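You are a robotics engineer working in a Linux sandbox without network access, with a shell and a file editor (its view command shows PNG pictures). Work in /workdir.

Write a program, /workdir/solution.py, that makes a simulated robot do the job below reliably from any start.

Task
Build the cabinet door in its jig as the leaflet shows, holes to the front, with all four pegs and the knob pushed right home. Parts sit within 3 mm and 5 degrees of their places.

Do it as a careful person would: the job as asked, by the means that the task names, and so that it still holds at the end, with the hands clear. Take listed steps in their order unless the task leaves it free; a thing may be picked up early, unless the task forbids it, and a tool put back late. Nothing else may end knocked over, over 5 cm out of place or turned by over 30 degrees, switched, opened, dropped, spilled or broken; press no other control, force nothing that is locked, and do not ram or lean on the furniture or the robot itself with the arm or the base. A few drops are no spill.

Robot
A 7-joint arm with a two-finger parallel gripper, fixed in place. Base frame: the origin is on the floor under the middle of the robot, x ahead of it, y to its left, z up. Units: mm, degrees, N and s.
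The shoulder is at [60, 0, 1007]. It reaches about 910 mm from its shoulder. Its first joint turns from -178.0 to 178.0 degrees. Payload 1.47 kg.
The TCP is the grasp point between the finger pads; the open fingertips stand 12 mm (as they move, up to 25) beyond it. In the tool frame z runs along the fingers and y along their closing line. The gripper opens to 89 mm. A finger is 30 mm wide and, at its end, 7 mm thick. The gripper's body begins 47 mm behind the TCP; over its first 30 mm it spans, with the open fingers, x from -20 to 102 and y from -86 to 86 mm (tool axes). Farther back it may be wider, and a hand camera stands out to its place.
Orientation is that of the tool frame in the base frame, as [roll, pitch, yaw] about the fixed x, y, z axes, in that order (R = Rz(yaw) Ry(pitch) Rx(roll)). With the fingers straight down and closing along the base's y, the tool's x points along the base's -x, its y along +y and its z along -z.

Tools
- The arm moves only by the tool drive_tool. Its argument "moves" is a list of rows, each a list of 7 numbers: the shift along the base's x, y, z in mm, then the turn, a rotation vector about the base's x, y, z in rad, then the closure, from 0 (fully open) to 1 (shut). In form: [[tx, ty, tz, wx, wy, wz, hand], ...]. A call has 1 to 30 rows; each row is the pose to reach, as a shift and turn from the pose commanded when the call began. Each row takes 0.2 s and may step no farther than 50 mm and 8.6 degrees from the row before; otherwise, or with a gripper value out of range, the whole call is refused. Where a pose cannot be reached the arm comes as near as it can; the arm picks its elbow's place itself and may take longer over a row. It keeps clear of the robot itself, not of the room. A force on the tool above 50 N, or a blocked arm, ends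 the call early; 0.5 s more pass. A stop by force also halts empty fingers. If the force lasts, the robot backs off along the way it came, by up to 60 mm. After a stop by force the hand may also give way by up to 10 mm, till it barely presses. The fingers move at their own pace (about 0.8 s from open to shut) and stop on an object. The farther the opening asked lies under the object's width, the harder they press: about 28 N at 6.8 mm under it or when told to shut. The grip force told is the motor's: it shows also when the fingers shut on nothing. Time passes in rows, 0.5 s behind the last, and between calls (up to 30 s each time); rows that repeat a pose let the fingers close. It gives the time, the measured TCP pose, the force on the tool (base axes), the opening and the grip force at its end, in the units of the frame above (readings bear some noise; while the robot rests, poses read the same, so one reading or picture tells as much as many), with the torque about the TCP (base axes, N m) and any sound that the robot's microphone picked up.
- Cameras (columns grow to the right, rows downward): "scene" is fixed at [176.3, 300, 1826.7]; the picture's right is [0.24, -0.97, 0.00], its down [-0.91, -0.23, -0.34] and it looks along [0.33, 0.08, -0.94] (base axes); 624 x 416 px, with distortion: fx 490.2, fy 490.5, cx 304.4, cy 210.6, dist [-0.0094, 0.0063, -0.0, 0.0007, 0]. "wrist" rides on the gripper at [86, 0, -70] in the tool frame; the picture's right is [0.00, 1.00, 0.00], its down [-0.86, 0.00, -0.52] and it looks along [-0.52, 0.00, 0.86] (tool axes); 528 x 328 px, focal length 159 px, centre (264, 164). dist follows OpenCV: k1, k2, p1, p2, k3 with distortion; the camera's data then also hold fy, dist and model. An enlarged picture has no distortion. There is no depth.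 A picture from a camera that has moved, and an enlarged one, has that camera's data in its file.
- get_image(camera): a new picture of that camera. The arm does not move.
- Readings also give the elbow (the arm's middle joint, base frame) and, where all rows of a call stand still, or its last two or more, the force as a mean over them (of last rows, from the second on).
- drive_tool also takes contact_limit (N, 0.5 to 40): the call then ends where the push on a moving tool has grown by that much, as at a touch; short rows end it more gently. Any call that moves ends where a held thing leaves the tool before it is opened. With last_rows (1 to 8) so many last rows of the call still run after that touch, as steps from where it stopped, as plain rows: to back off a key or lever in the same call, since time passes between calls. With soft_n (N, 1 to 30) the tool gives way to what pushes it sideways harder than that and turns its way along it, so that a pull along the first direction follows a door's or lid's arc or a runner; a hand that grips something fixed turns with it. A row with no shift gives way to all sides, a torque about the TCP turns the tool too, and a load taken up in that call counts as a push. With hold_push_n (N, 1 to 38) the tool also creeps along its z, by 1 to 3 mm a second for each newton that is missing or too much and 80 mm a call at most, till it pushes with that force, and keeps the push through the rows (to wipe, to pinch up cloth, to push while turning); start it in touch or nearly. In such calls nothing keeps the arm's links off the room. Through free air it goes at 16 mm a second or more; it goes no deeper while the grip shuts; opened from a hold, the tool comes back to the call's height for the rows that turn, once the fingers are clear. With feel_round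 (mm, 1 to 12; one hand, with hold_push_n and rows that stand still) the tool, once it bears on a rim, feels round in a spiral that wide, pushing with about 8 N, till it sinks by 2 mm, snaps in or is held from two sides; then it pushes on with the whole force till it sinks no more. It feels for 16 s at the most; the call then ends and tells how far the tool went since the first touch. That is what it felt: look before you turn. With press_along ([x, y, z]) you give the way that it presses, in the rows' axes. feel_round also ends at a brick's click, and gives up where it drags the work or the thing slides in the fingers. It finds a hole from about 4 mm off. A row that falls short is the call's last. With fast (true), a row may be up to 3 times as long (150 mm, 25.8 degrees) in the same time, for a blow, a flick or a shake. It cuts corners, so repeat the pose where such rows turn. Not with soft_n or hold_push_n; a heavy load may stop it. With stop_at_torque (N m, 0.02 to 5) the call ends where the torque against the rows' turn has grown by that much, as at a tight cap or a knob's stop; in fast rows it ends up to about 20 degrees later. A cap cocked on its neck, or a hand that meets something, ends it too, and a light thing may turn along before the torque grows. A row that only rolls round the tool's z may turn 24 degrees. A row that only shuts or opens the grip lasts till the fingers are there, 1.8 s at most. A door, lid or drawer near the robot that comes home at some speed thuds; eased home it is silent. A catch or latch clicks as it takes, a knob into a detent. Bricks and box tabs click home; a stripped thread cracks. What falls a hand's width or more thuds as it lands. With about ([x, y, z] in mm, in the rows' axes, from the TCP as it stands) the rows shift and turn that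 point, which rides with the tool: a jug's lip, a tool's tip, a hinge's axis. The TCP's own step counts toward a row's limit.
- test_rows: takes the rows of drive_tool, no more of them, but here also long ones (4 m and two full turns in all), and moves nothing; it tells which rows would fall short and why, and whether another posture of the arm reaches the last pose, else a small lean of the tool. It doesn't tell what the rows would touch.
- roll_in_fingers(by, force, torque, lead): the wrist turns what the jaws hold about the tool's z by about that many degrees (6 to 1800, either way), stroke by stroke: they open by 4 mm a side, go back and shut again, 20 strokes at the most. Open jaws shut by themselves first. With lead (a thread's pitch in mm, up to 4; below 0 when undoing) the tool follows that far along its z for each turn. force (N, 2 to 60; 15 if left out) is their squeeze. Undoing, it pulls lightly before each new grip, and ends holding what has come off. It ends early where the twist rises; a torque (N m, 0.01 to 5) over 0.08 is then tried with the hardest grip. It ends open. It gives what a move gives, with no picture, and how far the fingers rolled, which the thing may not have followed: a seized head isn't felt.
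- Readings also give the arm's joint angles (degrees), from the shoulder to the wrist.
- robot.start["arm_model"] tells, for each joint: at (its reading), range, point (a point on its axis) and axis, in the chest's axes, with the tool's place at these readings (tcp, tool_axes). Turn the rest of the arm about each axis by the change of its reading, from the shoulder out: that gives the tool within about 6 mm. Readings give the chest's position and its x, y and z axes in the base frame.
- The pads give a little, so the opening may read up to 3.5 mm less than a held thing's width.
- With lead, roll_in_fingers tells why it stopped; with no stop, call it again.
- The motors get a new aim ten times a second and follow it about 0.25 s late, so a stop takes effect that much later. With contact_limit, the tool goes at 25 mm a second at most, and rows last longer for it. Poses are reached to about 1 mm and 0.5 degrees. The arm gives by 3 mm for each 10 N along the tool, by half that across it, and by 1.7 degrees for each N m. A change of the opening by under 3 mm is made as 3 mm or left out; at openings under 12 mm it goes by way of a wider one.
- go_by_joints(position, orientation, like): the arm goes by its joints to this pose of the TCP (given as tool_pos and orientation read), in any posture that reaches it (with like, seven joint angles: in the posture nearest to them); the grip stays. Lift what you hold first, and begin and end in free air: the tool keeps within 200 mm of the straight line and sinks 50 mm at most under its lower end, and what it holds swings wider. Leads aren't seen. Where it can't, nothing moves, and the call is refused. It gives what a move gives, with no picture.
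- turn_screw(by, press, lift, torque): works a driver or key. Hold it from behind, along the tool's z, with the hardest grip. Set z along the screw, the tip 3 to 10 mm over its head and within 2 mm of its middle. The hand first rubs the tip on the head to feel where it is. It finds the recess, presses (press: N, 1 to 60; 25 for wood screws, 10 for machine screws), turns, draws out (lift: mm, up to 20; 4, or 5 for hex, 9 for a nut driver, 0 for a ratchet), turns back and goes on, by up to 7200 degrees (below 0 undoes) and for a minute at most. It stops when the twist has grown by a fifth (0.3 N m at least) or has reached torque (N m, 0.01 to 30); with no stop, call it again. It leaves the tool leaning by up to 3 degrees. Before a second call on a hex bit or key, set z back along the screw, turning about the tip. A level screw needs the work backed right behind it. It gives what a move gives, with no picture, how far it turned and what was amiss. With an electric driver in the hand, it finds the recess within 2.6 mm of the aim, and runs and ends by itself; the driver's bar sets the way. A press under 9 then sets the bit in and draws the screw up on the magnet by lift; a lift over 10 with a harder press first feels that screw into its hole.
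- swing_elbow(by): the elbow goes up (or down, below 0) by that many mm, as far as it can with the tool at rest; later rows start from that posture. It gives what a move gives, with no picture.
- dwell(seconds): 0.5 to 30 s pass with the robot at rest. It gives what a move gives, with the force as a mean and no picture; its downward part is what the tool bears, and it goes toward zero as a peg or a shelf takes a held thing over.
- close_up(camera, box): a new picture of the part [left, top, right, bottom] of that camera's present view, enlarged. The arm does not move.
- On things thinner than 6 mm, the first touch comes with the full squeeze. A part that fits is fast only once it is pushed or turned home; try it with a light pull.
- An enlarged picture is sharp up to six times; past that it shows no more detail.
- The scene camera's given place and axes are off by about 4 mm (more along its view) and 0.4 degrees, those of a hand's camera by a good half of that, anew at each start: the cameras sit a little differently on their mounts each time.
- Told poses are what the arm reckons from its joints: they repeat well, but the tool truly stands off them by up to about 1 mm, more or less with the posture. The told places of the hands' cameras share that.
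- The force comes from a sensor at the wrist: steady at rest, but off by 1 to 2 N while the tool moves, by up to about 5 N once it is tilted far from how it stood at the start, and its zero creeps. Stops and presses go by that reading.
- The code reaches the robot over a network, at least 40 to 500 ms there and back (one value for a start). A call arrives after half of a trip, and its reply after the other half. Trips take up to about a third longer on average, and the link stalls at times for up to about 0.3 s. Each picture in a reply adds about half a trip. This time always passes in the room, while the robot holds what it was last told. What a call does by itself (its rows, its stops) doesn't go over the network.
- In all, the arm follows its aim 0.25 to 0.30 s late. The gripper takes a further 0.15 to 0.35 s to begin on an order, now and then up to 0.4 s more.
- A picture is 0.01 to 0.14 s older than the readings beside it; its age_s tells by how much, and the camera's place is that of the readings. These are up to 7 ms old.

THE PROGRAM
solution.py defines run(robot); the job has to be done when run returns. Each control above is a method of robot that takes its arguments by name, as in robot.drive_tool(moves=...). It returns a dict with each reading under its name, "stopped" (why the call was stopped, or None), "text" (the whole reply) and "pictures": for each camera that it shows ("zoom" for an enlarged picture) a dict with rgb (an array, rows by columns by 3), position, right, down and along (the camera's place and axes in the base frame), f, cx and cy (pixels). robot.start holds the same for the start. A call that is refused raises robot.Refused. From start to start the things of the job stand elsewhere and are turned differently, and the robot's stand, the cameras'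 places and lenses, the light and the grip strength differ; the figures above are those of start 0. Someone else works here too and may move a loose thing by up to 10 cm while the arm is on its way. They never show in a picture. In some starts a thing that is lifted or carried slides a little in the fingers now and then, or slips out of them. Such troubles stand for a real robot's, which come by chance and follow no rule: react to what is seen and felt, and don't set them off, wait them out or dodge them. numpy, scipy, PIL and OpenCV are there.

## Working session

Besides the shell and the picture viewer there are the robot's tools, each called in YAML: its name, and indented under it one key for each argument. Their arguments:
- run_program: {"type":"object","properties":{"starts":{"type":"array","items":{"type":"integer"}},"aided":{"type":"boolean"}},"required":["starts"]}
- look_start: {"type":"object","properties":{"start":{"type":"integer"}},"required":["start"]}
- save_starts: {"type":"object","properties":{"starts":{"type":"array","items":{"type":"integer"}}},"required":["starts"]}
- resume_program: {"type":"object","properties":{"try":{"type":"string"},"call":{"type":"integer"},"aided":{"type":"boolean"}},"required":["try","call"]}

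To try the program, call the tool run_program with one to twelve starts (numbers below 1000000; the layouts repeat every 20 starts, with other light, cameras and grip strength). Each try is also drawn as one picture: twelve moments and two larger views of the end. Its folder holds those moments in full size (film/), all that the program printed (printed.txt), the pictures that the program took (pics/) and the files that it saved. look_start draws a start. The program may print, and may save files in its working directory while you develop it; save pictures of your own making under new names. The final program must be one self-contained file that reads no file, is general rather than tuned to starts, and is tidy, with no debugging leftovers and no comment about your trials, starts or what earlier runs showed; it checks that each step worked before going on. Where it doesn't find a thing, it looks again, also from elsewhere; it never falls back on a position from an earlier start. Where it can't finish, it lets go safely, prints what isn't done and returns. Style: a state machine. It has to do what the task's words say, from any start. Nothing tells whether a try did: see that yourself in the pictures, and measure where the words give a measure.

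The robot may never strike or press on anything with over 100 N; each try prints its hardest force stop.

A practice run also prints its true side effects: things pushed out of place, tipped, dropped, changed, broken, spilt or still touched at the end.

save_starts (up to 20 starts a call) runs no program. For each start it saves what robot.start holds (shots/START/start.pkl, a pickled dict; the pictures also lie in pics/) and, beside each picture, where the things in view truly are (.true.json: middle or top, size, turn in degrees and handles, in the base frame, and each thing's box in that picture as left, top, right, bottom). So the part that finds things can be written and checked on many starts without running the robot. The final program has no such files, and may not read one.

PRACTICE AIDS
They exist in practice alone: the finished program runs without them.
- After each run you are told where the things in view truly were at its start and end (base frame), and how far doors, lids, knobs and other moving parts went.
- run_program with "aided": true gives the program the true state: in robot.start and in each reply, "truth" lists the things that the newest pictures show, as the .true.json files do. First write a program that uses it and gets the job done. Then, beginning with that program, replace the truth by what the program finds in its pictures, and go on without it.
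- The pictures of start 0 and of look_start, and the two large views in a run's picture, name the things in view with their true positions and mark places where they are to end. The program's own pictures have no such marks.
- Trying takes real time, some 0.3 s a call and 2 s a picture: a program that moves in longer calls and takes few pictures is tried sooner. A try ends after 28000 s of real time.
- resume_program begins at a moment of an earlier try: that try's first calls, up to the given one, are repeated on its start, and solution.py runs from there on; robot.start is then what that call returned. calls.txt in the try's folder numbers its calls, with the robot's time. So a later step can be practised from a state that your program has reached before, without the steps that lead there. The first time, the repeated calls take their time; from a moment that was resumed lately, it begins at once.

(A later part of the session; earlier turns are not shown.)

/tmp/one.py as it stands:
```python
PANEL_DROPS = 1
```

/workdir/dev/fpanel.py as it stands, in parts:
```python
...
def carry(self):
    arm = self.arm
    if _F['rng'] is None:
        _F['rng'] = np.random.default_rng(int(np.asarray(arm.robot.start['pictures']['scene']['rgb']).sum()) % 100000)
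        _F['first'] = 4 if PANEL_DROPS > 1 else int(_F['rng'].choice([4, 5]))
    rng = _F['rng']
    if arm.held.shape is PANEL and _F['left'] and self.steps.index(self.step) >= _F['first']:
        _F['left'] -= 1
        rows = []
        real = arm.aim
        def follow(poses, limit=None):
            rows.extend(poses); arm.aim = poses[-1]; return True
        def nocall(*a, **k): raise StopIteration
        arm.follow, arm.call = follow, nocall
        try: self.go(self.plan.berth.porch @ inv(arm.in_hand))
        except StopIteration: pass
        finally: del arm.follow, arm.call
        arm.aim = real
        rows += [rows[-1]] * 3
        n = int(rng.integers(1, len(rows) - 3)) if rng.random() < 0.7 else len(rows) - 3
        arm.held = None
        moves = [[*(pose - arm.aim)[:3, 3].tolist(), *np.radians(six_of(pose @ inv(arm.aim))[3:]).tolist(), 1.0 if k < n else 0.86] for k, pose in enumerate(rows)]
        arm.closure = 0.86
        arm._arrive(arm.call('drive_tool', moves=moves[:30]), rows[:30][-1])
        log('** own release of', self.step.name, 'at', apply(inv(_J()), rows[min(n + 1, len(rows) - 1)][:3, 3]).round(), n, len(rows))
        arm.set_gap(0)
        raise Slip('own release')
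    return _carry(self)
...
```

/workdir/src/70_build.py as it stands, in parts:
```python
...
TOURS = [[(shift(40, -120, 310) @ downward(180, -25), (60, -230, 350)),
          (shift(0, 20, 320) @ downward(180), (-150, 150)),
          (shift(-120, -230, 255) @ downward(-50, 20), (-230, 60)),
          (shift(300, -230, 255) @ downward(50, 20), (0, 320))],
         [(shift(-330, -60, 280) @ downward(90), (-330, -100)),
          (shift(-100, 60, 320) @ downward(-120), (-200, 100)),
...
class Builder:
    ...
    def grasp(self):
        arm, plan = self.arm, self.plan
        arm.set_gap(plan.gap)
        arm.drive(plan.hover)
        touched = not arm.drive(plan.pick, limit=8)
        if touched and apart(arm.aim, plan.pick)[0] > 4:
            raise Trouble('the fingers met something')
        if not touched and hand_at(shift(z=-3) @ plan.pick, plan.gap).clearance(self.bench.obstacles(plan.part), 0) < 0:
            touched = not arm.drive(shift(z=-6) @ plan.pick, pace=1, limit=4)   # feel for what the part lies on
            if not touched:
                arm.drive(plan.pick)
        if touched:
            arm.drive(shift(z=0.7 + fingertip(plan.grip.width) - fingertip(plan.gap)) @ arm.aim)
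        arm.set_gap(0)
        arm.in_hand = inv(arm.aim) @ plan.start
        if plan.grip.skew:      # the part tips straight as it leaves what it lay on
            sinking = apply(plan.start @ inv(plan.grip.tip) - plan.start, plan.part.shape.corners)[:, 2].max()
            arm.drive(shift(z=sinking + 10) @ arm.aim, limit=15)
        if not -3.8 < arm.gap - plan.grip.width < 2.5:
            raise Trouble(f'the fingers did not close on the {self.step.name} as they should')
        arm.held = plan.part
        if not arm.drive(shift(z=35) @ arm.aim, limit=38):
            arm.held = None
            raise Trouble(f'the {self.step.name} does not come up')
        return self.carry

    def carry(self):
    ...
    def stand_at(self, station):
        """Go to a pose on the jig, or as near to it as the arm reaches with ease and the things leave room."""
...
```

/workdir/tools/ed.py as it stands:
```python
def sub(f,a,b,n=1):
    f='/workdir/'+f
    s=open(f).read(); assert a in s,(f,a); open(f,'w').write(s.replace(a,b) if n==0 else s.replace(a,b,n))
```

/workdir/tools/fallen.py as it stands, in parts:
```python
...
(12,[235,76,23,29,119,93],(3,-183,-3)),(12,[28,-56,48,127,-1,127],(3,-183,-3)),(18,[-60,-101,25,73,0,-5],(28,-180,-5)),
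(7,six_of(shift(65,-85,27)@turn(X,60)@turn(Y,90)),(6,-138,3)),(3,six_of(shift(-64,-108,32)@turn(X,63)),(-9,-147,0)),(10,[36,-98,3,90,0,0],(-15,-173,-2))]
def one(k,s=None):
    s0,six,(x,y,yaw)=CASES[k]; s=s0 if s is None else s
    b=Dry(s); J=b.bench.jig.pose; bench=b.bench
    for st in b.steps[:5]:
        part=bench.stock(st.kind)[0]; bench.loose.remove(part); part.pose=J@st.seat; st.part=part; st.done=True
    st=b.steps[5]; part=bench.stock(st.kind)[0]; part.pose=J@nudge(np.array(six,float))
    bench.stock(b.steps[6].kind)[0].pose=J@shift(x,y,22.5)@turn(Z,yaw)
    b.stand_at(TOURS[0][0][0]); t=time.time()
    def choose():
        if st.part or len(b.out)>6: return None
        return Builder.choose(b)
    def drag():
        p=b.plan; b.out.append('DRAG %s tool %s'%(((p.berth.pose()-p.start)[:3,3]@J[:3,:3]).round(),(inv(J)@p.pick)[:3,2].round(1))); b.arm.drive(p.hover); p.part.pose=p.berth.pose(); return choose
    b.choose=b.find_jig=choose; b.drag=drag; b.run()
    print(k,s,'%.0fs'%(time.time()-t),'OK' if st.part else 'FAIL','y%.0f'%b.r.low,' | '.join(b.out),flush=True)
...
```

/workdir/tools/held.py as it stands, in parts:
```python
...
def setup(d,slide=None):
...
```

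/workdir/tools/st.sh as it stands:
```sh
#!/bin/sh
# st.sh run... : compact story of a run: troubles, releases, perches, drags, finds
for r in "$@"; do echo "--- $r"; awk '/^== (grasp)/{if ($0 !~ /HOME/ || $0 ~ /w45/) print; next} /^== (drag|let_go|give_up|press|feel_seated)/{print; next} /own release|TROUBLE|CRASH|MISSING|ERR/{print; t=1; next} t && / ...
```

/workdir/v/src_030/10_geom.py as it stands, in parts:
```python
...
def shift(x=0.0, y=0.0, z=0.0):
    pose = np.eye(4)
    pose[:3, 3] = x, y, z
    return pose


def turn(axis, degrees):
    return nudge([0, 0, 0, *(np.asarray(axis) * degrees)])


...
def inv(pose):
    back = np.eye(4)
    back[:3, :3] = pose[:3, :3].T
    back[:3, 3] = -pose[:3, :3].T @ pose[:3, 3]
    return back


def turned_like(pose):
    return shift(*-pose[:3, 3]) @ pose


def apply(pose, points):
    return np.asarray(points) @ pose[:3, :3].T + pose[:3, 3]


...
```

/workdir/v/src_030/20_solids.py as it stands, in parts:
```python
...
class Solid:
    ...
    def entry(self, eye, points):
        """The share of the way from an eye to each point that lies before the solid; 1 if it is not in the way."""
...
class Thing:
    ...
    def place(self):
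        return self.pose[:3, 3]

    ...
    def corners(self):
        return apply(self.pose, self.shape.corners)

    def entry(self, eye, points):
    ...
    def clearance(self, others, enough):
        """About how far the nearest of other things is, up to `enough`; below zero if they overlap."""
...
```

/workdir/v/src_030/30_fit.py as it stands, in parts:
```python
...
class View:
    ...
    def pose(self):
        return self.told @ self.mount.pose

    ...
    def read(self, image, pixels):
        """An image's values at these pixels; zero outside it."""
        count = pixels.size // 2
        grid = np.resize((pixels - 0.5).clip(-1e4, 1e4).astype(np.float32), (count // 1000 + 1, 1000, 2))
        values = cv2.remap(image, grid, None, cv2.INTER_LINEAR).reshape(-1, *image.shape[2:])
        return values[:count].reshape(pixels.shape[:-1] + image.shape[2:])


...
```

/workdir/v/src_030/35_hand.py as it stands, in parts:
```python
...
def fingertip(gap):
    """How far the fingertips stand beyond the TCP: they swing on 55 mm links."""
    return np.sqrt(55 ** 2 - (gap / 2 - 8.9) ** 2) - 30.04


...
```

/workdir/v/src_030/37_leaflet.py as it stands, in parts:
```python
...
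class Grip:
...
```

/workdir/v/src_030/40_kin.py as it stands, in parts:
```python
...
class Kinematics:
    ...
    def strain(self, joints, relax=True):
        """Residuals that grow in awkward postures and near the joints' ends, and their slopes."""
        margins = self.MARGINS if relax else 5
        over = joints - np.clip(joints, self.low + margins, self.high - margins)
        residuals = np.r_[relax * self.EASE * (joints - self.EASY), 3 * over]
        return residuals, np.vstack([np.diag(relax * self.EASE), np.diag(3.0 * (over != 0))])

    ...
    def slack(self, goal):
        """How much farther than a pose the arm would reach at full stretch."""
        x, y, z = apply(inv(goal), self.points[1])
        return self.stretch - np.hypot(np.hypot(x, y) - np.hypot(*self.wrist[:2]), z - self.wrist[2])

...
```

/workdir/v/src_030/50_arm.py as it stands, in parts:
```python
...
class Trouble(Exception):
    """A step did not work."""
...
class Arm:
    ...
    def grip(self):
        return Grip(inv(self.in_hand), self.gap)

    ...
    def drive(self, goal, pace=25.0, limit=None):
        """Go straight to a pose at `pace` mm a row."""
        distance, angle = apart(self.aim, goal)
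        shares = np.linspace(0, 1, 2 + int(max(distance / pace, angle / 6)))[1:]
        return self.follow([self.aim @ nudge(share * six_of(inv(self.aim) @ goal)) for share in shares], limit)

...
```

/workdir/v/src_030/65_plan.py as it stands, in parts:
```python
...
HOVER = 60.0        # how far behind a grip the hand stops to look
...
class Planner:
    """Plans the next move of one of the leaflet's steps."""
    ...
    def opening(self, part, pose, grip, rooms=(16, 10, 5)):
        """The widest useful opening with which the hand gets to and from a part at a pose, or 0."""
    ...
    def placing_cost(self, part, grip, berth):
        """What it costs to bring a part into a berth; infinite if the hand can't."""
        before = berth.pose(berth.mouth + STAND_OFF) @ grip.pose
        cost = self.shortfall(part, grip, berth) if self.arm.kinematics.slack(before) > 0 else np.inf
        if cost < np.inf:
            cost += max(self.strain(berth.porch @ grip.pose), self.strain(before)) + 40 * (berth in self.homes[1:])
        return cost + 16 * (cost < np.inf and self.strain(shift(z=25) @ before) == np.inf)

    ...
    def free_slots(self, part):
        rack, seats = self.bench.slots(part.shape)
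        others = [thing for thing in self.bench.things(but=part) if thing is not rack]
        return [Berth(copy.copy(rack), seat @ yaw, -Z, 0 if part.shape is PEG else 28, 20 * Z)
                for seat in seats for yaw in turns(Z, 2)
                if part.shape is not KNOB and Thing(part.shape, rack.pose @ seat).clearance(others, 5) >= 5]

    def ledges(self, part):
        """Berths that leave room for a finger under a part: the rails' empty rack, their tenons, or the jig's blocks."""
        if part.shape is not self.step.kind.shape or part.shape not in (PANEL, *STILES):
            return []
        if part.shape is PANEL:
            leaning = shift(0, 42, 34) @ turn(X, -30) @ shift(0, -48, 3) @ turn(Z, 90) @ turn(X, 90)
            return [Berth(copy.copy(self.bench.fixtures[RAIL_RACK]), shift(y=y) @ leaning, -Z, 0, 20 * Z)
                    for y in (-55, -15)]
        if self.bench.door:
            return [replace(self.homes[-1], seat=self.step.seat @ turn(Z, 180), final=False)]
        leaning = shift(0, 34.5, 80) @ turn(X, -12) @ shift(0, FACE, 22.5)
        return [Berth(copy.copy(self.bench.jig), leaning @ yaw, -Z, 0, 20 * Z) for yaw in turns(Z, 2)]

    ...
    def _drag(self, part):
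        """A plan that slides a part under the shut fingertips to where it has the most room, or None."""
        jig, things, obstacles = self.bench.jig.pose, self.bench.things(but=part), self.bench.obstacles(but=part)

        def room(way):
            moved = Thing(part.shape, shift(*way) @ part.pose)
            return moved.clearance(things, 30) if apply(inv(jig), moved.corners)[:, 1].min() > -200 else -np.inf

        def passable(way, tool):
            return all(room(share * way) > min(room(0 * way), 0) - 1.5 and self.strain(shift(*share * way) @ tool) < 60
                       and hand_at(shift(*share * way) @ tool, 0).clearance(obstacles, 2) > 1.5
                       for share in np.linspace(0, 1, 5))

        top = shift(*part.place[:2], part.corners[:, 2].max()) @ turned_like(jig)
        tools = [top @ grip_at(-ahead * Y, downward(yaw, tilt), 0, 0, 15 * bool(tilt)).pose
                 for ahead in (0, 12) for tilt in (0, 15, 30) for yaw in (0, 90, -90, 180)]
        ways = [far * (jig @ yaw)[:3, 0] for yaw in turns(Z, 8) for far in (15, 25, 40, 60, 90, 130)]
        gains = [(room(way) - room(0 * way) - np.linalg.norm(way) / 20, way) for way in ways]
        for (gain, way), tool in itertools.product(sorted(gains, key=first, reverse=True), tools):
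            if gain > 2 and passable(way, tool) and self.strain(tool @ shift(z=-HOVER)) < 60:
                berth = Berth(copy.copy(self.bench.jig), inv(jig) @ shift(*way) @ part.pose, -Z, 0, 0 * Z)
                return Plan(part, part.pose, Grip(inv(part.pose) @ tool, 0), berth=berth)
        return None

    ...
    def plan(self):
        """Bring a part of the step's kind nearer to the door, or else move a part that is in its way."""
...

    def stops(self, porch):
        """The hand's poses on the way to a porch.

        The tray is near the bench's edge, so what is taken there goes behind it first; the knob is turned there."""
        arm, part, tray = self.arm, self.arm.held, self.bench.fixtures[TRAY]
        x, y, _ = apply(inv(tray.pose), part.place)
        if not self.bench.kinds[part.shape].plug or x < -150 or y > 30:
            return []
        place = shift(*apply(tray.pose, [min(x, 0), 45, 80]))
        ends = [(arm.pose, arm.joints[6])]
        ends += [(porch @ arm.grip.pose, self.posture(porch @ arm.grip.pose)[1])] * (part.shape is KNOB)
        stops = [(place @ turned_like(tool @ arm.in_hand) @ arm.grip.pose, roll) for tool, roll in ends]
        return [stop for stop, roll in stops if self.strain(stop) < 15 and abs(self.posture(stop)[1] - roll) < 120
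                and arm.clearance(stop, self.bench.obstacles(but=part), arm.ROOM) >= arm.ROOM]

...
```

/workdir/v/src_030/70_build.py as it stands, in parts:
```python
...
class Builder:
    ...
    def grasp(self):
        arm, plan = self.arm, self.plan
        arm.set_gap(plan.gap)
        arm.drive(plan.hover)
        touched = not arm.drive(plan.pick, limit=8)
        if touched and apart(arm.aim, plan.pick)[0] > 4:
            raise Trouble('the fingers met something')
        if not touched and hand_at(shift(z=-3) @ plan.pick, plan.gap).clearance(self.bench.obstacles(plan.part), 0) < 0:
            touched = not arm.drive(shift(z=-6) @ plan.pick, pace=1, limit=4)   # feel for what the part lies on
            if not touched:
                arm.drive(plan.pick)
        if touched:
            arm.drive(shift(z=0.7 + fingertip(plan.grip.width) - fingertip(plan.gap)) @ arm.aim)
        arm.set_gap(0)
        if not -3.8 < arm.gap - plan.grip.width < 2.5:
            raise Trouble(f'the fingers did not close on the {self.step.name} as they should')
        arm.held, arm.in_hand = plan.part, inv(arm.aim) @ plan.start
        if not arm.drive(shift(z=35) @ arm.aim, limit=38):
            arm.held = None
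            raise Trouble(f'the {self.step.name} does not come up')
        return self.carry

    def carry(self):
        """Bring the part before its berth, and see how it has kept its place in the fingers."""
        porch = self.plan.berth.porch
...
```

```bash
cd /workdir && cat tools/lg.sh; for r in 220 221 222 227; do echo "-- $r"; grep -n "own release\|TROUBLE\|== grasp.*panel" runs/031_start$r/log.txt | head -12; done; sh tools/st.sh 031_start225 031_start227 031_start230 031_start232 031_start218 | awk '!s[$0]++' | grep -v "let_go\|found PEG\|found KNOB " | head -70
```

```text
#!/bin/sh
# lg.sh run from to [width] [T] : log lines between calls (T: with truth)
(if [ -n "$5" ]; then cat /workdir/runs/$1/log.txt; else grep -v TRUE /workdir/runs/$1/log.txt; fi) | awk -v a=$2 -v b=$3 '/^   #/{n=substr($1,2)+0} n>=a && n<=b' | sed "s/'contact_limit': /L/; s/ r0 / /; s/drive //; s/  */ /g; s/\[ /[/g; s/ \]/]/g; s/stopped in row/row/; s/; the commanded pose is now.*//" | cut -c1-${4:-200}
-- 220
224:== grasp left panel cpu 71 grip w6 c12 gap 22 [ 0.53  0.   -0.85] HOME
233:** own release of left panel at [-65. -80. 391.] 35 38
253:== grasp left panel cpu 108 grip w6 c9 gap 22 [ 0.28 -0.01 -0.96] HOME
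-- 221
215:== grasp left panel cpu 42 grip w6 c0 gap 22 [ 0.  0. -1.] HOME
224:** own release of left panel at [-64. -50. 333.] 11 14
244:== grasp left panel cpu 64 grip w6 c0 gap 22 [ 0.   -0.01 -1.  ] HOME
287:== grasp right panel cpu 75 grip w6 c47 gap 32 [ 0.    0.44 -0.9 ] perch
295:!! TROUBLE the fingers did not close on the right panel as they should
314:!! TROUBLE there is no way to grip the right panel
326:!! TROUBLE there is no way to grip the right panel
337:!! TROUBLE there is no way to grip the right panel
350:!! TROUBLE there is no way to grip the right panel
361:!! TROUBLE there is no way to grip the right panel
373:!! TROUBLE there is no way to grip the right panel
384:!! TROUBLE there is no way to grip the right panel
-- 222
212:== grasp left panel cpu 42 grip w6 c0 gap 22 [ 0. -0. -1.] HOME
221:** own release of left panel at [-64. -50. 333.] 11 14
243:== grasp left panel cpu 59 grip w6 c0 gap 22 [ 0. -0. -1.] HOME
293:== grasp right panel cpu 78 grip w6 c57 gap 32 [-0.71  0.31 -0.63] perch
311:!! TROUBLE the fingers did not close on the right panel as they should
369:!! TROUBLE there is no way to grip the right panel
-- 227
216:== grasp left panel cpu 44 grip w6 c0 gap 22 [ 0.  0. -1.] HOME
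226:** own release of left panel at [ 98. -47. 251.] 5 15
244:== grasp left panel cpu 65 grip w6 c0 gap 22 [ 0.  0. -1.] HOME
291:== grasp right panel cpu 74 grip w6 c47 gap 50 [-0.61  0.11 -0.78] perch
299:!! TROUBLE the fingers did not close on the right panel as they should
320:== grasp right panel cpu 99 grip w6 c27 gap 50 [-0.69 -0.02 -0.73] perch
327:!! TROUBLE the fingers did not close on the right panel as they should
350:== grasp right panel cpu 129 grip w6 c84 gap 32 [-0.6   0.11 -0.79] perch
377:!! TROUBLE the right panel is not seen in the fingers
404:== grasp right panel cpu 153 grip w6 c57 gap 50 [-0.04  0.46 -0.89] perch
439:== grasp right panel cpu 156 grip w6 c0 gap 22 [ 0.01 -0.   -1.  ] HOME
--- 031_start225
 M011 sight 0.59 MIDDLE_RAIL at [0.8 -50. 172.3] d [0.5 0.7 -2.5] [-0.1 0.6 0.2] ERR [0.4 -0.4 -2.7] host [-0. 0.3 -0. 0.3 0. -0.1] proud 32.6
 TRUE middle rail [-0.2 -0.8 177.] y-0 t90
** own release of right panel at [158. -42. 294.] 5 13
 found PANEL 0.54 [241. -53. 74. -127. 1. 127.] err [0.6 0.6 0.3]
 TRUE door panel [241.5 -52.4 74.] y70 t90
--- 031_start227
** own release of left panel at [98. -47. 251.] 5 15
 found PANEL 0.49 [155. -35. 59. -11. -109. 35.] err [0.8 0.5 -0.4]
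 TRUE door panel [259.3 24.5 69.] y0 t90
== grasp right panel cpu 74 grip w6 c47 gap 50 [-0.61 0.11 -0.78] perch
!! TROUBLE the fingers did not close on the right panel as they should
 TRUE door panel [154.8 -36.5 62.] y-46 t72
 found PANEL 0.48 [153. -35. 58. -19. -106. 28.] err [0.4 -0.3 0.3]
== grasp right panel cpu 99 grip w6 c27 gap 50 [-0.69 -0.02 -0.73] perch
 TRUE door panel [155.5 -38.6 60.] y-56 t66
 found PANEL 0.46 [151. -75. 26. 89. -55. -89.] err [0.1 0.3 -0.2]
== grasp right panel cpu 129 grip w6 c84 gap 32 [-0.6 0.11 -0.79] perch
 M029 sight 0.36 PANEL at [237.7 -45.8 149.5] d [-23. -0.8 25.8] [-0.1 1.7 0.1] ERR [-5.5 -4.5 24.5] host [-0.4 -0.6 -0.3 -0.6 0. -0.1] proud 81.0
 TRUE door panel [256.6 -42. 98.] y-180 t87
 M030 sight 0.33 PANEL at [237.9 -46.1 149.8] d [0.4 0.1 -0.2] [0. -0.3 0.3] ERR [-3.2 -2.7 22.8] host [-0.4 -0.7 -0.4 -0.6 0. -0.1] proud 81.5
!! TROUBLE the right panel is not seen in the fingers
 TRUE door panel [233.3 -56.9 152.] y-180 t87
 found PANEL 0.56 [-128. -102. 31. -4. 92. -150.] err [-0.1 0.6 -0.3]
== grasp right panel cpu 153 grip w6 c57 gap 50 [-0.04 0.46 -0.89] perch
--- 031_start230
** own release of right panel at [185. -32. 264.] 4 13
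 TRUE door panel [299.8 -41.2 74.] y86 t90
 found PANEL 0.53 [300. -42. 74. 3. 90. -3.] err [0.6 -0.7 0.3]
--- 031_start232
 TRUE hinge stile [-10. -76.8 23.] y4 t90
== grasp right rail cpu 45 grip w45 c15 gap 61 [0. 0.31 -0.95] HOME
** own release of right panel at [54. -64. 357.] 10 13
 TRUE door panel [52.2 -105.2 3.] y1 t0
 kept KNOB 0.37 [459. -136. 10. -20. -73. 5.] ERR [1.9 1.3 -1.]
 found PANEL 0.51 [53. -106. 3. 0. -127. -127.] err [1. -0.6 -0.3]
!! TROUBLE there is no way to grip the right panel
 kept KNOB 0.36 [458. -136. 10. -17. 1. -8.] ERR [1.8 1.5 -0.9]
== give_up right panel cpu 180 
--- 031_start218
** own release of right panel at [192. -31. 264.] 4 13
 M023 stock 5  MISSING ['PEG', 'KNOB']
 found PANEL 0.44 [363. -144. 27. 39. 103. 103.] err [-0.2 0.5 -0.4]
== grasp right panel cpu 96 grip w6 c47 gap 40 [0.55 0.61 -0.57] perch
 TRUE door panel [364.3 -141.7 30.] y139 t175
 M027 confirm False 17/ 8 28/ 14/ 0/ 0/ PANEL at [260.2 -45.5 68.5] d [0. 0. 0.] [0. 0. 0.] ERR [0.4 -2.9 0.5]
 found PANEL 0.43 [260. -42. 70. -3. -0. 0.] err [0.2 1.1 2.2]
 TRUE door panel [259.7 -42.6 103.] y180 t86
```

```bash
cd /workdir && f(){ sed -n "$2,$3p" runs/$1/log.txt | sed "s/'contact_limit': /L/; s/ r0 / /; s/drive //; s/  */ /g; s/\[ /[/g; s/ \]/]/g; s/stopped in row/row/; s/; the commanded pose is now.*//" | cut -c1-190; }; f 031_start221 284 298; echo; f 031_start222 291 314; echo; f 031_start227 289 301;  f 031_start227 318 329; f 031_start227 348 392
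```

```text
 #192 t382 n4 [27.3 -69.1 -39.3] r26 -> [-37.8 -69.1 226.7] F [-1 1 0] gap 22.0 
 #193 t384 n4 [-0.2 0.1 -49.9] -> [-38.5 -68.5 176.5] F [-1 0 0] gap 22.0 
 M025 confirm True 58/ 58/ 58/ 0/ 0/ PANEL at [-69.4 -40.4 63.1] d [0.5 -0.8 0.7] [-0.1 0.1 -0.3] err [0.8 -0.8 1.1]
== grasp right panel cpu 75 grip w6 c47 gap 32 [0. 0.44 -0.9] perch
 #195 t388 n1 [0. 0. 0.] -> [-38.4 -68.6 176.8] F [-1 0 0] gap 31.9 
 #196 t389 n1 [0.6 -0.9 0.8] -> [-37.4 -68.8 177.8] F [-1 1 0] gap 31.9 
 #197 t392 n3 [0.1 26.2 -54.] {L8.0} -> [-37.9 -43.3 123.2] F [-1 1 0] gap 31.9 
 #198 t394 n1 [0. 0. 0.] -> [-37.7 -45.8 125.] F [-1 -5 5] gap 15.6 
 TRUE door panel [-70.2 -41. 63.] y0 t87
 #199 t395 n1 [-0. 0. 13.4] {L15.0} -> [-37.6 -48.2 132.9] F [-1 -6 -3] gap 13.7 
 TRUE door panel [-70.2 -42.4 69.] y0 t89
!! TROUBLE the fingers did not close on the right panel as they should
== recover right panel cpu 75 
 #200 t398 n1 [0. 0. 0.] -> [-37.2 -50.8 132.] F [-1 1 0] gap 26.4 
 TRUE door panel [-67.4 -48.1 62.] y0 t94

 #194 t368 n12 [-0.1 -0. -170.] -> [29. -65.2 111.1] F [0 -1 0] gap 0.0 
 M025 confirm True 55/ 61/ 51/ 45/ 0/ PANEL at [-63.8 -42.2 55.2] d [2.1 -0.7 -1.1] [-0. 0.3 -0.2] ERR [1.6 -1.9 -0.8]
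== grasp right panel cpu 78 grip w6 c57 gap 32 [-0.71 0.31 -0.63] perch
 #196 t374 n1 [0. 0. 0.] -> [29.4 -65.2 111.6] F [0 -1 0] gap 32.0 
 #197 t375 n1 [2.4 -1.1 -1.5] -> [31.9 -66.2 109.5] F [0 -1 0] gap 32.0 
 #198 t378 n3 [-42.7 18.7 -37.8] {L8.0} -> [-10.1 -47.4 72.5] F [0 -1 1] gap 32.0 
 TRUE hinge stile [0.3 -0. 62.] y-0 t90
 #199 t380 n7 [-0. 0. -6.] {L4.0} -> [-6.7 -47.6 70.4] F [2 -4 8] gap 32.0 
 TRUE door panel [-66.1 -41. 55.] y-0 t61
 TRUE hinge stile [-0.4 0.7 62.] y-0 t90
 TRUE middle rail [-0.4 0.7 140.] y-1 t90
 #200 t381 n1 [0. 0. 6.] -> [-10.4 -48.7 71.4] F [1 -4 2] gap 32.0 
 TRUE hinge stile [-0.4 0.7 63.] y-0 t90
 #201 t382 n1 [0. 0. 0.] -> [-10.6 -47.5 74.3] F [0 -3 6] gap 15.1 
 TRUE door panel [-69.7 -44.6 56.] y-2 t63
 #202 t384 n2 [0. -0. 31.8] {L15.0} -> [-12.3 -50.1 102.] F [0 -5 0] gap 10.8 
 TRUE door panel [-65.4 2.1 140.] y-0 t88
 TRUE door panel [-69.7 -40.3 76.] y-10 t70
 TRUE end rail [-128.4 2.8 140.] y-0 t88
 TRUE middle rail [-0.4 2.1 140.] y-0 t89
!! TROUBLE the fingers did not close on the right panel as they should
== recover right panel cpu 78 
 #203 t386 n1 [0. 0. 0.] -> [-11.9 -49.9 101.7] F [0 -1 0] gap 23.6 
 TRUE door panel [-64.7 -0. 139.] y-0 t90

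 #191 t360 n7 [23.9 45.2 -84.6] -> [247.6 -32.9 128.] F [0 0 0] gap 22.1 
 M024 confirm True 57/ 57/ 0/ 48/ 43/ PANEL at [155.6 -36.1 58.9] d [0.8 -0.9 0.3] [0.2 0. 0.2] err [1.5 -0.3 -0.1]
== grasp right panel cpu 74 grip w6 c47 gap 50 [-0.61 0.11 -0.78] perch
 #193 t363 n1 [0. 0. 0.] -> [247.2 -33.7 127.5] F [0 0 0] gap 50.0 
 #194 t364 n1 [0.8 -1.1 0.2] -> [247.7 -34.3 127.4] F [0 0 0] gap 50.0 
 #195 t367 n3 [-36.9 6.7 -46.9] {L8.0} -> [210.6 -28.1 80.4] F [0 0 0] gap 50.0 
 #196 t369 n1 [0. 0. 0.] -> [212.1 -30.9 82.5] F [0 -7 5] gap 13.9 
 TRUE door panel [144.9 -36.5 60.] y-49 t68
 #197 t370 n2 [-0. 0. 30.2] {L15.0} -> [210.7 -31. 109.2] F [0 -5 0] gap 10.9 
 TRUE door panel [145.6 -33. 79.] y-31 t75
!! TROUBLE the fingers did not close on the right panel as they should
== recover right panel cpu 75 
 #198 t372 n1 [0. 0. 0.] -> [210.8 -30.9 109.4] F [0 0 0] gap 23.5 
 #219 t428 n7 [-47.1 200.2 -132.5] r34 -> [253.9 -29.4 123.8] F [0 0 0] gap 50.0 
 M026 confirm True 60/ 60/ 41/ 40/ 0/ PANEL at [154.1 -35.2 58.7] d [1. -0.6 0.4] [0.2 0.2 0.2] err [1.4 -0.9 0.7]
== grasp right panel cpu 99 grip w6 c27 gap 50 [-0.69 -0.02 -0.73] perch
 #221 t432 n1 [1. -0.6 -0.1] -> [254.1 -30.4 122.3] F [0 0 0] gap 50.0 
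 #222 t435 n3 [-41.1 -1.2 -43.7] {L8.0} -> [212.3 -31.9 78.6] F [0 0 0] gap 50.0 
 #223 t437 n1 [0. 0. 0.] -> [212.6 -33.3 80.4] F [0 -5 4] gap 10.9 
 TRUE door panel [149.8 -35.8 61.] y-49 t70
 #224 t438 n1 [0. -0. 24.8] {L15.0} -> [211.6 -34. 101.8] F [-1 -5 0] gap 8.8 
 TRUE door panel [148.4 -34.4 77.] y-45 t70
!! TROUBLE the fingers did not close on the right panel as they should
== recover right panel cpu 99 
 #225 t440 n1 [0. 0. 0.] -> [211.8 -33.9 101.5] F [0 0 0] gap 21.8 
 #248 t504 n15 [-186.8 82.7 -159.5] r99 -> [253.3 -46.7 111.1] F [0 0 0] gap 31.6 
 M028 confirm True 54/ 56/ 57/ 54/ 0 37/ PANEL at [152.1 -74.2 27.] d [0.6 1. 1.2] [0.5 0.4 -0.3] err [0.8 1.2 1.]
== grasp right panel cpu 129 grip w6 c84 gap 32 [-0.6 0.11 -0.79] perch
 #250 t508 n1 [-3.3 -2.1 -0.3] r1 -> [249.8 -49.2 110.6] F [0 0 0] gap 31.6 
 #251 t511 n3 [-36.2 6.8 -47.4] {L8.0} -> [213.5 -42. 62.6] F [0 0 0] gap 31.6 
 #252 t512 n6 [0. 0. -6.] {L4.0} -> [213.9 -42. 61.2] F [0 -1 2] gap 31.6 row 6: touch 
 #253 t513 n1 [0. 0. 0.8] -> [213.8 -42.1 61.5] F [0 0 1] gap 31.6 
 #254 t515 n1 [0. 0. 0.] -> [214.7 -41.7 63.3] F [2 1 3] gap 17.7 
 TRUE door panel [149.9 -75.4 27.] y-90 t29
 #255 t519 n4 [-0. 0. 91.1] {L15.0} -> [213.7 -43. 152.2] F [0 -1 0] gap 6.5 
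 TRUE door panel [165.4 -61.2 74.] y-73 t57
 #256 t521 n2 [0. -0. 35.] {L38.0} -> [213.9 -42.6 187.5] F [0 -1 0] gap 6.5 
 TRUE door panel [171.1 -61.2 107.] y-71 t60
 TRUE end rail [126.4 1.6 140.] y-180 t91
== carry right panel cpu 129 
 #257 t523 n6 [-32.7 -67.5 125.] -> [181. -110.4 312.2] F [0 0 -1] gap 6.1 
 TRUE door panel [138. -128.5 231.] y-71 t61
 TRUE end rail [126.4 0.2 140.] y-180 t90
 #258 t528 n18 [127.2 62.8 -121.8] r125 -> [308.1 -46.4 191.4] F [0 -1 0] gap 6.1 
 TRUE door panel [243.2 -41.3 125.] y-180 t86
 TRUE door panel [242.5 -42. 124.] y-180 t86
 M029 sight 0.36 PANEL at [237.7 -45.8 149.5] d [-23. -0.8 25.8] [-0.1 1.7 0.1] ERR [-5.5 -4.5 24.5] host [-0.4 -0.6 -0.3 -0.6 0. -0.1] proud 81.0
== fit right panel cpu 131 
 #262 t533 n2 [21.2 1.1 -44.2] r2 {L6.0} -> [322.7 -46.1 163.1] F [0 0 0] gap 6.1 row 2: touch 
 TRUE door panel [256.6 -42. 98.] y-180 t87
 #263 t535 n2 [-13.6 -0.7 28.3] r1 {L15.0} -> [308. -47.2 191.8] F [0 0 0] gap 6.1 
 TRUE door panel [241.1 -43.4 127.] y-180 t87
 TRUE door panel [241.8 -42.7 127.] y-180 t87
 M030 sight 0.33 PANEL at [237.9 -46.1 149.8] d [0.4 0.1 -0.2] [0. -0.3 0.3] ERR [-3.2 -2.7 22.8] host [-0.4 -0.7 -0.4 -0.6 0. -0.1] proud 81.5
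!! TROUBLE the right panel is not seen in the fingers
== recover right panel cpu 131 
== let_go right panel cpu 131 
 #267 t537 n2 [-8.3 -12.5 25.] -> [299.7 -60.3 216.4] F [0 0 -1] gap 6.1 
 TRUE door panel [233.3 -56.9 152.] y-180 t87
 #268 t540 n9 [-329.2 -21.3 -36.6] -> [-29.5 -81.5 179.8] F [0 0 -1] gap 6.1 
 TRUE door panel [-96.2 -78.7 115.] y-180 t87
 #269 t541 n2 [-0. 0.2 -24.9] -> [-29.8 -80.6 154.8] F [0 0 0] gap 6.1 
 TRUE door panel [-96.2 -77.3 90.] y-180 t87
 #270 t543 n3 [0. 0. -69.7] {L5.0} -> [-29.3 -80.4 136.9] F [0 0 0] gap 6.1 row 2: touch 
 TRUE door panel [-95.4 -78. 72.] y-180 t88
 #271 t544 n1 [0. 0. 0.] -> [-29.3 -80.4 136.8] F [0 0 0] gap 18.7 
 TRUE door panel [-127.9 -102.1 31.] y-175 t27
 #272 t547 n2 [20.7 -0.7 45.5] {L25.0} -> [-8.8 -81.5 182.4] F [0 0 0] gap 18.7 
== look_around right panel cpu 132 
 #273 t551 n15 [118.8 -38.5 127.6] r100 -> [109.9 -120.2 309.3] F [0 0 0] gap 18.7 
```

```bash
cd /workdir && grep -h "found KNOB_STILE" runs/031_start223/log.txt runs/031_start222/log.txt runs/031_start227/log.txt | head; python3 - <<'E'
import cv2, numpy as np
ims=[cv2.imread(f) for f in ['runs/031_start223/m027.jpg','runs/031_start222/m029.jpg']]
a=cv2.imread('runs/031_start223/m020.jpg'); b=cv2.imread('runs/031_start222/m026.jpg')
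print([i.shape for i in ims],a.shape,b.shape)
w=max(a.shape[1],b.shape[1])
out=np.vstack([np.pad(i,((0,0),(0,w-i.shape[1]),(0,0))) for i in (a,b)])
cv2.imwrite('v/x.jpg',cv2.resize(out,None,fx=0.75,fy=0.75))
E
grep -n "stock" runs/031_start223/log.txt runs/031_start222/log.txt | cut -c1-80
```

```text
  found KNOB_STILE 0.74 [ -11. -151.   23.    0.    0.   -0.] err [-0.8 -0.3  1. ]
  found KNOB_STILE 0.74 [ -19. -147.   23.    0.    0.   -1.] err [-0.3  0.8  0.6]
  found KNOB_STILE 0.79 [   6. -137.   22.    0.    0.    3.] err [-0.2  0.5  0.5]
[(328, 528, 3), (328, 528, 3)] (414, 1680, 3) (414, 2208, 3)
runs/031_start223/log.txt:52:  M001 stock 12 mounts [array([ 0.1, -0.1,  1.3,  0
runs/031_start223/log.txt:275:  M023 stock 7 mounts [array([ 0.1, -0.1,  1.3,  0
runs/031_start222/log.txt:50:  M001 stock 12 mounts [array([ 0. ,  2.2,  0.3, -0
runs/031_start222/log.txt:236:  M019 stock 8 mounts [array([ 0. ,  2.2,  0.3, -0
runs/031_start222/log.txt:329:  M026 stock 7 mounts [array([ 0. ,  2.2,  0.3, -0
runs/031_start222/log.txt:381:  M033 stock 7 mounts [array([ 0. ,  2.2,  0.3, -0
```

```bash
cd /workdir && python3 - <<'E'
import cv2, numpy as np
a=cv2.imread('runs/031_start223/m023.jpg'); b=cv2.imread('runs/031_start222/m026.jpg')
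cv2.imwrite('v/x.jpg',np.vstack([np.hstack([i[:330,:528],i[:330,1056:1584]]) for i in (a,b)]))
E
```

```text
(no output)
```

View /workdir/v/x.jpg

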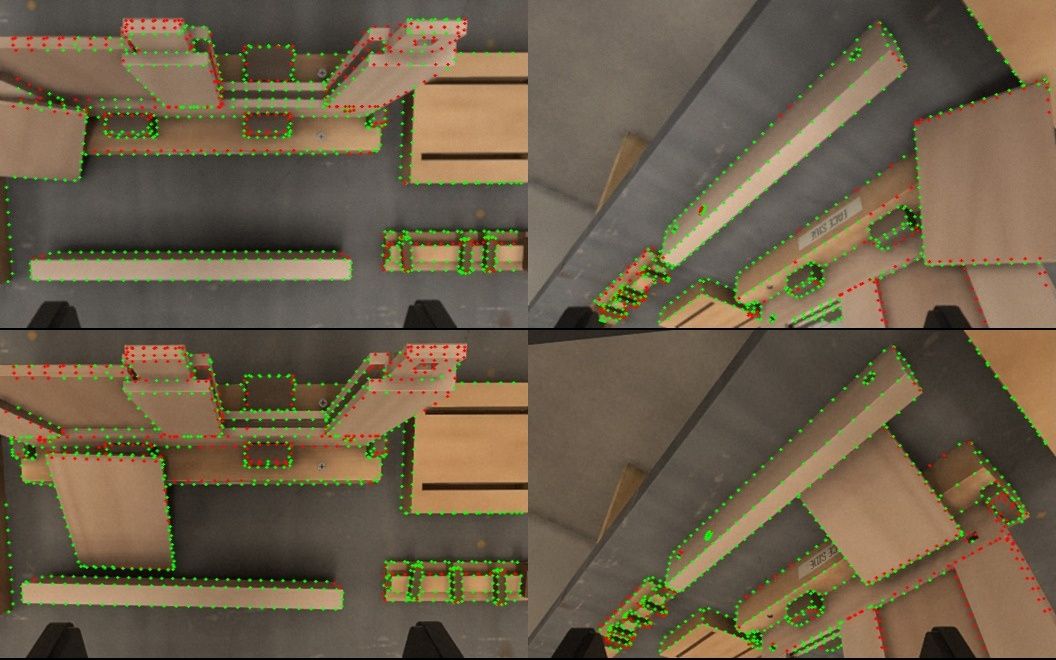

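```bash
cd /workdir && python3 - <<'E'
exec(open('tools/ed.py').read())
sub('tools/fallen.py',"(10,[36,-98,3,90,0,0],(-15,-173,-2))]","(10,[36,-98,3,90,0,0],(-15,-173,-2)),\n(3,[-148,-37,72,2,-151,33],(-11,-151,0)),(2,[-80,-73,36,-56,2,-2],(-19,-147,-1)),(7,[151,-75,26,89,-55,-89],(6,-137,3)),(7,[155,-35,59,-11,-109,35],(6,-137,3)),(1,[-70,-40,62,-9,0,0],(11,-171,-1)),(2,[-66,-39,56,152,0,0],(-19,-147,-1))]")
sub('tools/fallen.py',"def one(k,s=None):","def setup(k,s=None):")
sub('tools/fallen.py',"    b.stand_at(TOURS[0][0][0]); t=time.time()\n","    b.stand_at(TOURS[0][0][0]); return b,st,part,J,s\ndef one(k,s=None):\n    b,st,part,J,s=setup(k,s); t=time.time()\n")
E
cat > tools/why.py <<'E'
# which stage of the planner rejects grips of a fallen panel
import sys
ks=sys.argv[1:]; sys.argv=sys.argv[:1]
exec(open('/workdir/tools/fallen.py').read())
for k in ks:
    b,st,part,J,s=setup(*map(int,k.split(','))); P=Planner(b.arm,b.bench,st); kind=st.kind; t=time.time()
    ok=[]
    for sym in kind.symmetries:
        for g in kind.handles:
            start=part.pose@sym@g.tip; pick=start@g.pose
            if pick[2,2]>.1 or b.arm.kinematics.slack(pick)<=0: continue
            gap=P.opening(part,part.pose,Grip(inv(part.pose)@pick,g.width),(44,34,26,20) if g.skew else (16,10,5))
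            if gap: ok.append((g,pick,gap))
    print('case',k,'openings',len(ok),'%.0fs'%(time.time()-t))
    slots,ledges=P.free_slots(part),P.ledges(part)
    for g,pick,gap in sorted(ok,key=lambda e:e[0].cost)[:14]:
        print('  c%.0f skew%d at'%(g.cost,g.skew),apply(g.pose,[0,0,fingertip(6)])[[0,2]].round(),g.pose[[0,2],2].round(1),'gap',gap,'dir',(inv(J)@pick)[:3,2].round(1),'strain %.0f'%max(P.strain(pick),P.strain(pick@shift(z=-HOVER))),'slots',['%.0f'%P.placing_cost(part,g,x) if (x.pose()@g.pose)[2,2]<.1 else '-' for x in slots],'ledges',['%.0f'%P.placing_cost(part,g,x) if (x.pose()@g.pose)[2,2]<.1 else '-' for x in ledges])
E
export OMP_NUM_THREADS=1; (python3 tools/why.py 11 15 > /tmp/a.txt 2>&1 & python3 tools/why.py 16 6 > /tmp/b.txt 2>&1; wait); cat /tmp/a.txt /tmp/b.txt | tr -d "'" | cut -c1-170
```

```text
case 11 openings 52 2s
  c47 skew35 at [24. 30.] [-1. -0.] gap 50 dir [-0.9 -0.1 -0.5] strain 4 slots [inf, inf, inf, inf] ledges [-, -]
  c47 skew35 at [24. 10.] [-1. -0.] gap 32 dir [-0.9 -0.1 -0.5] strain inf slots [inf, inf, inf, inf] ledges [-, -]
  c47 skew-35 at [27. 18.] [-0.9 -0.5] gap 50 dir [ 0.7  0.2 -0.7] strain 4 slots [inf, inf, inf, inf] ledges [-, -]
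  c47 skew35 at [27. 18.] [-0.9 -0.5] gap 50 dir [ 0.7  0.2 -0.7] strain 3 slots [inf, inf, inf, inf] ledges [-, -]
  c47 skew-35 at [24. 30.] [-1. -0.] gap 32 dir [ 0.8 -0.2 -0.6] strain 1 slots [inf, inf, inf, inf] ledges [-, -]
  c57 skew35 at [33. 30.] [-1. -0.] gap 50 dir [-0.9 -0.1 -0.5] strain 4 slots [inf, inf, inf, inf] ledges [-, -]
  c57 skew35 at [33. 10.] [-1. -0.] gap 32 dir [-0.9 -0.1 -0.5] strain inf slots [inf, inf, inf, inf] ledges [-, -]
  c57 skew-35 at [35. 22.] [-0.9 -0.5] gap 50 dir [ 0.7  0.2 -0.7] strain 4 slots [inf, inf, inf, inf] ledges [-, -]
  c57 skew35 at [35. 22.] [-0.9 -0.5] gap 50 dir [ 0.7  0.2 -0.7] strain 3 slots [inf, inf, inf, inf] ledges [-, -]
  c57 skew-35 at [35.  2.] [-0.9 -0.5] gap 50 dir [ 0.7  0.2 -0.7] strain 3 slots [inf, inf, inf, inf] ledges [-, -]
  c57 skew35 at [35.  2.] [-0.9 -0.5] gap 50 dir [ 0.7  0.2 -0.7] strain 3 slots [inf, inf, inf, inf] ledges [-, -]
  c57 skew35 at [35. 17.] [-0.9  0.5] gap 32 dir [ 0.7  0.2 -0.7] strain 3 slots [-, -, -, -] ledges [-, -]
  c57 skew-35 at [35. 17.] [-0.9  0.5] gap 32 dir [ 0.7  0.2 -0.7] strain 3 slots [-, -, -, -] ledges [-, -]
  c71 skew35 at [38. 30.] [-1. -0.] gap 40 dir [-0.9 -0.1 -0.5] strain 4 slots [inf, inf, inf, inf] ledges [-, -]
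case 15 openings 241 3s
  c17 skew0 at [24. 30.] [-1. -0.] gap 22 dir [ 0.9 -0.1 -0.4] strain 3 slots [inf, inf, inf, inf] ledges [-, -]
  c17 skew0 at [27. 42.] [-0.9  0.5] gap 16 dir [ 0.6 -0.3 -0.8] strain 0 slots [-, -, -, -] ledges [-, -]
  c17 skew0 at [24. 10.] [-1. -0.] gap 22 dir [ 0.9 -0.1 -0.4] strain 3 slots [inf, inf, inf, inf] ledges [-, -]
  c17 skew0 at [24. 10.] [-1. -0.] gap 22 dir [ 0.9 -0.1 -0.4] strain 3 slots [inf, inf, inf, inf] ledges [-, -]
  c17 skew0 at [27. 22.] [-0.9  0.5] gap 22 dir [ 0.6 -0.3 -0.8] strain 0 slots [-, -, -, -] ledges [-, -]
  c17 skew0 at [27. 18.] [-0.9 -0.5] gap 22 dir [ 0.6 -0.3 -0.8] strain 0 slots [inf, inf, inf, inf] ledges [-, -]
  c17 skew0 at [24. 30.] [-1. -0.] gap 22 dir [ 0.9 -0.1 -0.4] strain 3 slots [inf, inf, inf, inf] ledges [-, -]
  c17 skew0 at [24. 30.] [-1. -0.] gap 22 dir [ 0.9 -0.1 -0.4] strain 3 slots [inf, inf, inf, inf] ledges [-, -]
  c17 skew0 at [27. 42.] [-0.9  0.5] gap 22 dir [1.  0.1 0. ] strain 6 slots [-, -, -, -] ledges [-, -]
  c17 skew0 at [27. -2.] [-0.9 -0.5] gap 22 dir [ 0.6 -0.3 -0.8] strain 0 slots [inf, inf, inf, inf] ledges [-, -]
  c17 skew0 at [24. 10.] [-1. -0.] gap 22 dir [ 0.9 -0.1 -0.4] strain 3 slots [inf, inf, inf, inf] ledges [-, -]
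  c17 skew0 at [24. 10.] [-1. -0.] gap 22 dir [ 0.9 -0.1 -0.4] strain 3 slots [inf, inf, inf, inf] ledges [-, -]
  c17 skew0 at [27. 22.] [-0.9  0.5] gap 22 dir [1.  0.1 0. ] strain 6 slots [-, -, -, -] ledges [-, -]
  c27 skew20 at [24. 30.] [-1. -0.] gap 50 dir [ 0.8  0.2 -0.5] strain inf slots [inf, inf, inf, inf] ledges [-, -]
case 16 openings 7 2s
  c74 skew48 at [24. 10.] [-1. -0.] gap 50 dir [-0.7  0.4 -0.6] strain 14 slots [inf, inf, inf, inf] ledges [-, -]
  c74 skew-48 at [24. 10.] [-1. -0.] gap 50 dir [-0.7  0.4 -0.6] strain 14 slots [inf, inf, inf, inf] ledges [-, -]
  c84 skew48 at [33. 10.] [-1. -0.] gap 50 dir [-0.7  0.4 -0.6] strain 13 slots [inf, inf, inf, inf] ledges [-, -]
  c84 skew-48 at [33. 10.] [-1. -0.] gap 50 dir [-0.7  0.4 -0.6] strain 13 slots [inf, inf, inf, inf] ledges [-, -]
  c98 skew48 at [38. 10.] [-1. -0.] gap 50 dir [-0.7  0.4 -0.6] strain 13 slots [inf, inf, inf, inf] ledges [-, -]
  c98 skew-48 at [38. 10.] [-1. -0.] gap 50 dir [-0.7  0.4 -0.6] strain 13 slots [inf, inf, inf, inf] ledges [-, -]
  c98 skew-48 at [39. 15.] [-0.9  0.5] gap 50 dir [ 0.6  0.1 -0.8] strain 3 slots [-, -, -, -] ledges [-, -]
case 6 openings 5 1s
  c74 skew-48 at [24. 10.] [-1. -0.] gap 50 dir [-0.7  0.4 -0.6] strain 13 slots [inf, inf, inf, inf] ledges [-, -]
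  c84 skew-48 at [33. 10.] [-1. -0.] gap 50 dir [-0.7  0.4 -0.6] strain 13 slots [inf, inf, inf, inf] ledges [-, -]
  c84 skew-48 at [33. 10.] [-1. -0.] gap 26 dir [ 0.7  0.4 -0.6] strain 8 slots [inf, inf, inf, inf] ledges [-, -]
  c84 skew48 at [33. 10.] [-1. -0.] gap 26 dir [ 0.7  0.4 -0.6] strain 8 slots [inf, inf, inf, inf] ledges [-, -]
  c98 skew-48 at [38. 10.] [-1. -0.] gap 50 dir [-0.7  0.4 -0.6] strain 12 slots [inf, inf, inf, inf] ledges [-, -]
```

```bash
cd /workdir && python3 - <<'E'
exec(open('tools/ed.py').read())
sub('src/65_plan.py',"shift(0, -48, 3) @ turn(Z, 90) @ turn(X, 90)","shift(0, -48, 3) @ turn(Z, -90) @ turn(X, 90)")
sub('src/70_build.py',"""        arm.in_hand = inv(arm.aim) @ plan.start
        if plan.grip.skew:      # the part tips straight as it leaves what it lay on
            sinking = apply(plan.start @ inv(plan.grip.tip) - plan.start, plan.part.shape.corners)[:, 2].max()
            arm.drive(shift(z=sinking + 10) @ arm.aim, limit=15)
        if not -3.8 < arm.gap - plan.grip.width < 2.5:
            raise Trouble(f'the fingers did not close on the {self.step.name} as they should')
        arm.held = plan.part
        if not arm.drive(shift(z=35) @ arm.aim, limit=38):
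            arm.held = None
            raise Trouble(f'the {self.step.name} does not come up')
        return self.carry
""","""        arm.held, arm.in_hand = plan.part, inv(arm.aim) @ plan.start
        if plan.grip.skew:
            arm.drive(self.planner.room_to_tip(plan), limit=15)
        if not (-3.8 < arm.gap - plan.grip.width < 2.5 and arm.drive(shift(z=35) @ arm.aim, limit=38)):
            arm.held = None
            raise Trouble(f'the {self.step.name} does not come up in the fingers as it should')
        return self.carry
""")
sub('src/65_plan.py',"""    def stops(self, porch):""","""    def room_to_tip(self, plan):
        \"\"\"The nearest pose at which a part that is gripped askew has room to tip straight.\"\"\"
        arm, obstacles = self.arm, self.bench.obstacles(but=plan.part)
        lag = max(apply(plan.start @ inv(plan.grip.tip) - plan.start, plan.part.shape.corners), key=np.linalg.norm)
        ways = [lag * [share, share, 0] + rise * Z for share in (0, 0.4, 0.8, 1.2) for rise in range(10, 130, 10)]
        poses = [shift(*way) @ arm.aim for way in sorted(ways, key=np.linalg.norm)]
        return max(poses, key=lambda pose: arm.clearance(pose, obstacles, 5))

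    def stops(self, porch):""")
E
export OMP_NUM_THREADS=1; (python3 tools/fallen.py 11 15 17 18 1 > /tmp/a.txt 2>&1 & python3 tools/fallen.py 16 6 19 20 9 > /tmp/b.txt 2>&1; wait); cat /tmp/a.txt /tmp/b.txt | tr -d "'" | cut -c1-300
```

```text
11 18 16s OK y-107 PAN c57 g26 45/14v>64/123^ PERCH SKEW35@[56.  5.] s2,0 | PAN c57 g44 55/-180>0/0 PERCH SKEW35@[32. 72.] s7,0 | PAN c0 g16 0/0>0/0 s0,0
15 3 18s OK y-106 PAN c37 g44 30/7^>64/123v PERCH SKEW20@[56. 25.] s1,1 | PAN c37 g26 70/-180>0/0 PERCH SKEW20@[32. 72.] s6,0 | PAN c0 g16 0/0>0/0 s0,0
17 7 3s OK y-101 PAN c98 g20 37/170^>25/180v PERCH SKEW-48@[51. 72.] s0,0 | PAN c0 g16 0/0>0/0 s0,0
18 7 4s OK y-66 PAN c47 g44 38/169^>25/0v PERCH SKEW-35@[-0. 63.] s0,0 | PAN c0 g16 0/180>0/-180 s0,0
1 1 13s OK y-144 PAN c71 g20 51/155v>64/56^ PERCH SKEW35@[61. 17.] s4,12 | PAN c37 g26 70/0>0/-180 PERCH SKEW-20@[ 0. 72.] s3,0 | PAN c0 g16 0/180>0/-180 s0,0
16 2 17s OK y-155 PAN c74 g44 53/145^>60/90 PERCH SKEW-48@[49. 10.] s11,18 | PAN c57 g44 55/0>0/-180 PERCH SKEW-35@[32. 72.] s2,0 | PAN c0 g16 0/180>0/-180 s0,0
6 5 13s OK y-138 PAN c74 g44 53/147^>60/90 PERCH SKEW-48@[49. 10.] s10,18 | PAN c37 g26 70/-180>0/0 PERCH SKEW20@[ 0. 72.] s8,0 | PAN c0 g16 0/0>0/0 s0,0
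19 1 3s OK y-65 PAN c47 g26 26/90>0/-180 PERCH SKEW-35@[32. 63.] s0,0 | PAN c0 g16 0/180>0/-180 s0,0
20 2 18s OK y-140 PAN c57 g20 74/148^>60/90 PERCH SKEW-35@[58. 10.] s10,17 | PAN c57 g44 55/0>0/0 PERCH SKEW35@[32. 72.] s2,0 | PAN c0 g16 0/0>0/0 s0,0
approach: there is no way to grip the right panel
RECOVER at right panel [235.19  34.8  124.52]
9 12 5s FAIL y0 DRAG [-0. 40.  0.] tool [ 0.   0.5 -0.9]
```

```bash
cd /workdir && python3 - <<'E'
exec(open('tools/ed.py').read())
sub('src/65_plan.py',"""        top = shift(*part.place[:2], part.corners[:, 2].max()) @ turned_like(jig)
""","""        above = 200 * (1 - part.entry(part.place + 200 * Z, [part.place])[0])
        top = shift(*part.place + above * Z) @ turned_like(jig)
""")
sub('dev/fpanel.py',"        rows += [rows[-1]] * 3\n","        rows = rows[:26]; rows += [rows[-1]] * 3\n")
E
./mk.sh dev /tmp/one.py dev/fpanel.py; export OMP_NUM_THREADS=1; python3 tools/fallen.py 9 | cut -c1-200;  python3 tools/smoke.py 028_start148 2>&1 | tail -1
```

```text
approach: there is no way to grip the right panel
RECOVER at right panel [235.19  34.8  106.47]
9 12 5s FAIL y0 DRAG [-0. 40.  0.] tool [ 0.   0.5 -0.9]
smoke ok up to call 70 EndOfRecord()
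```

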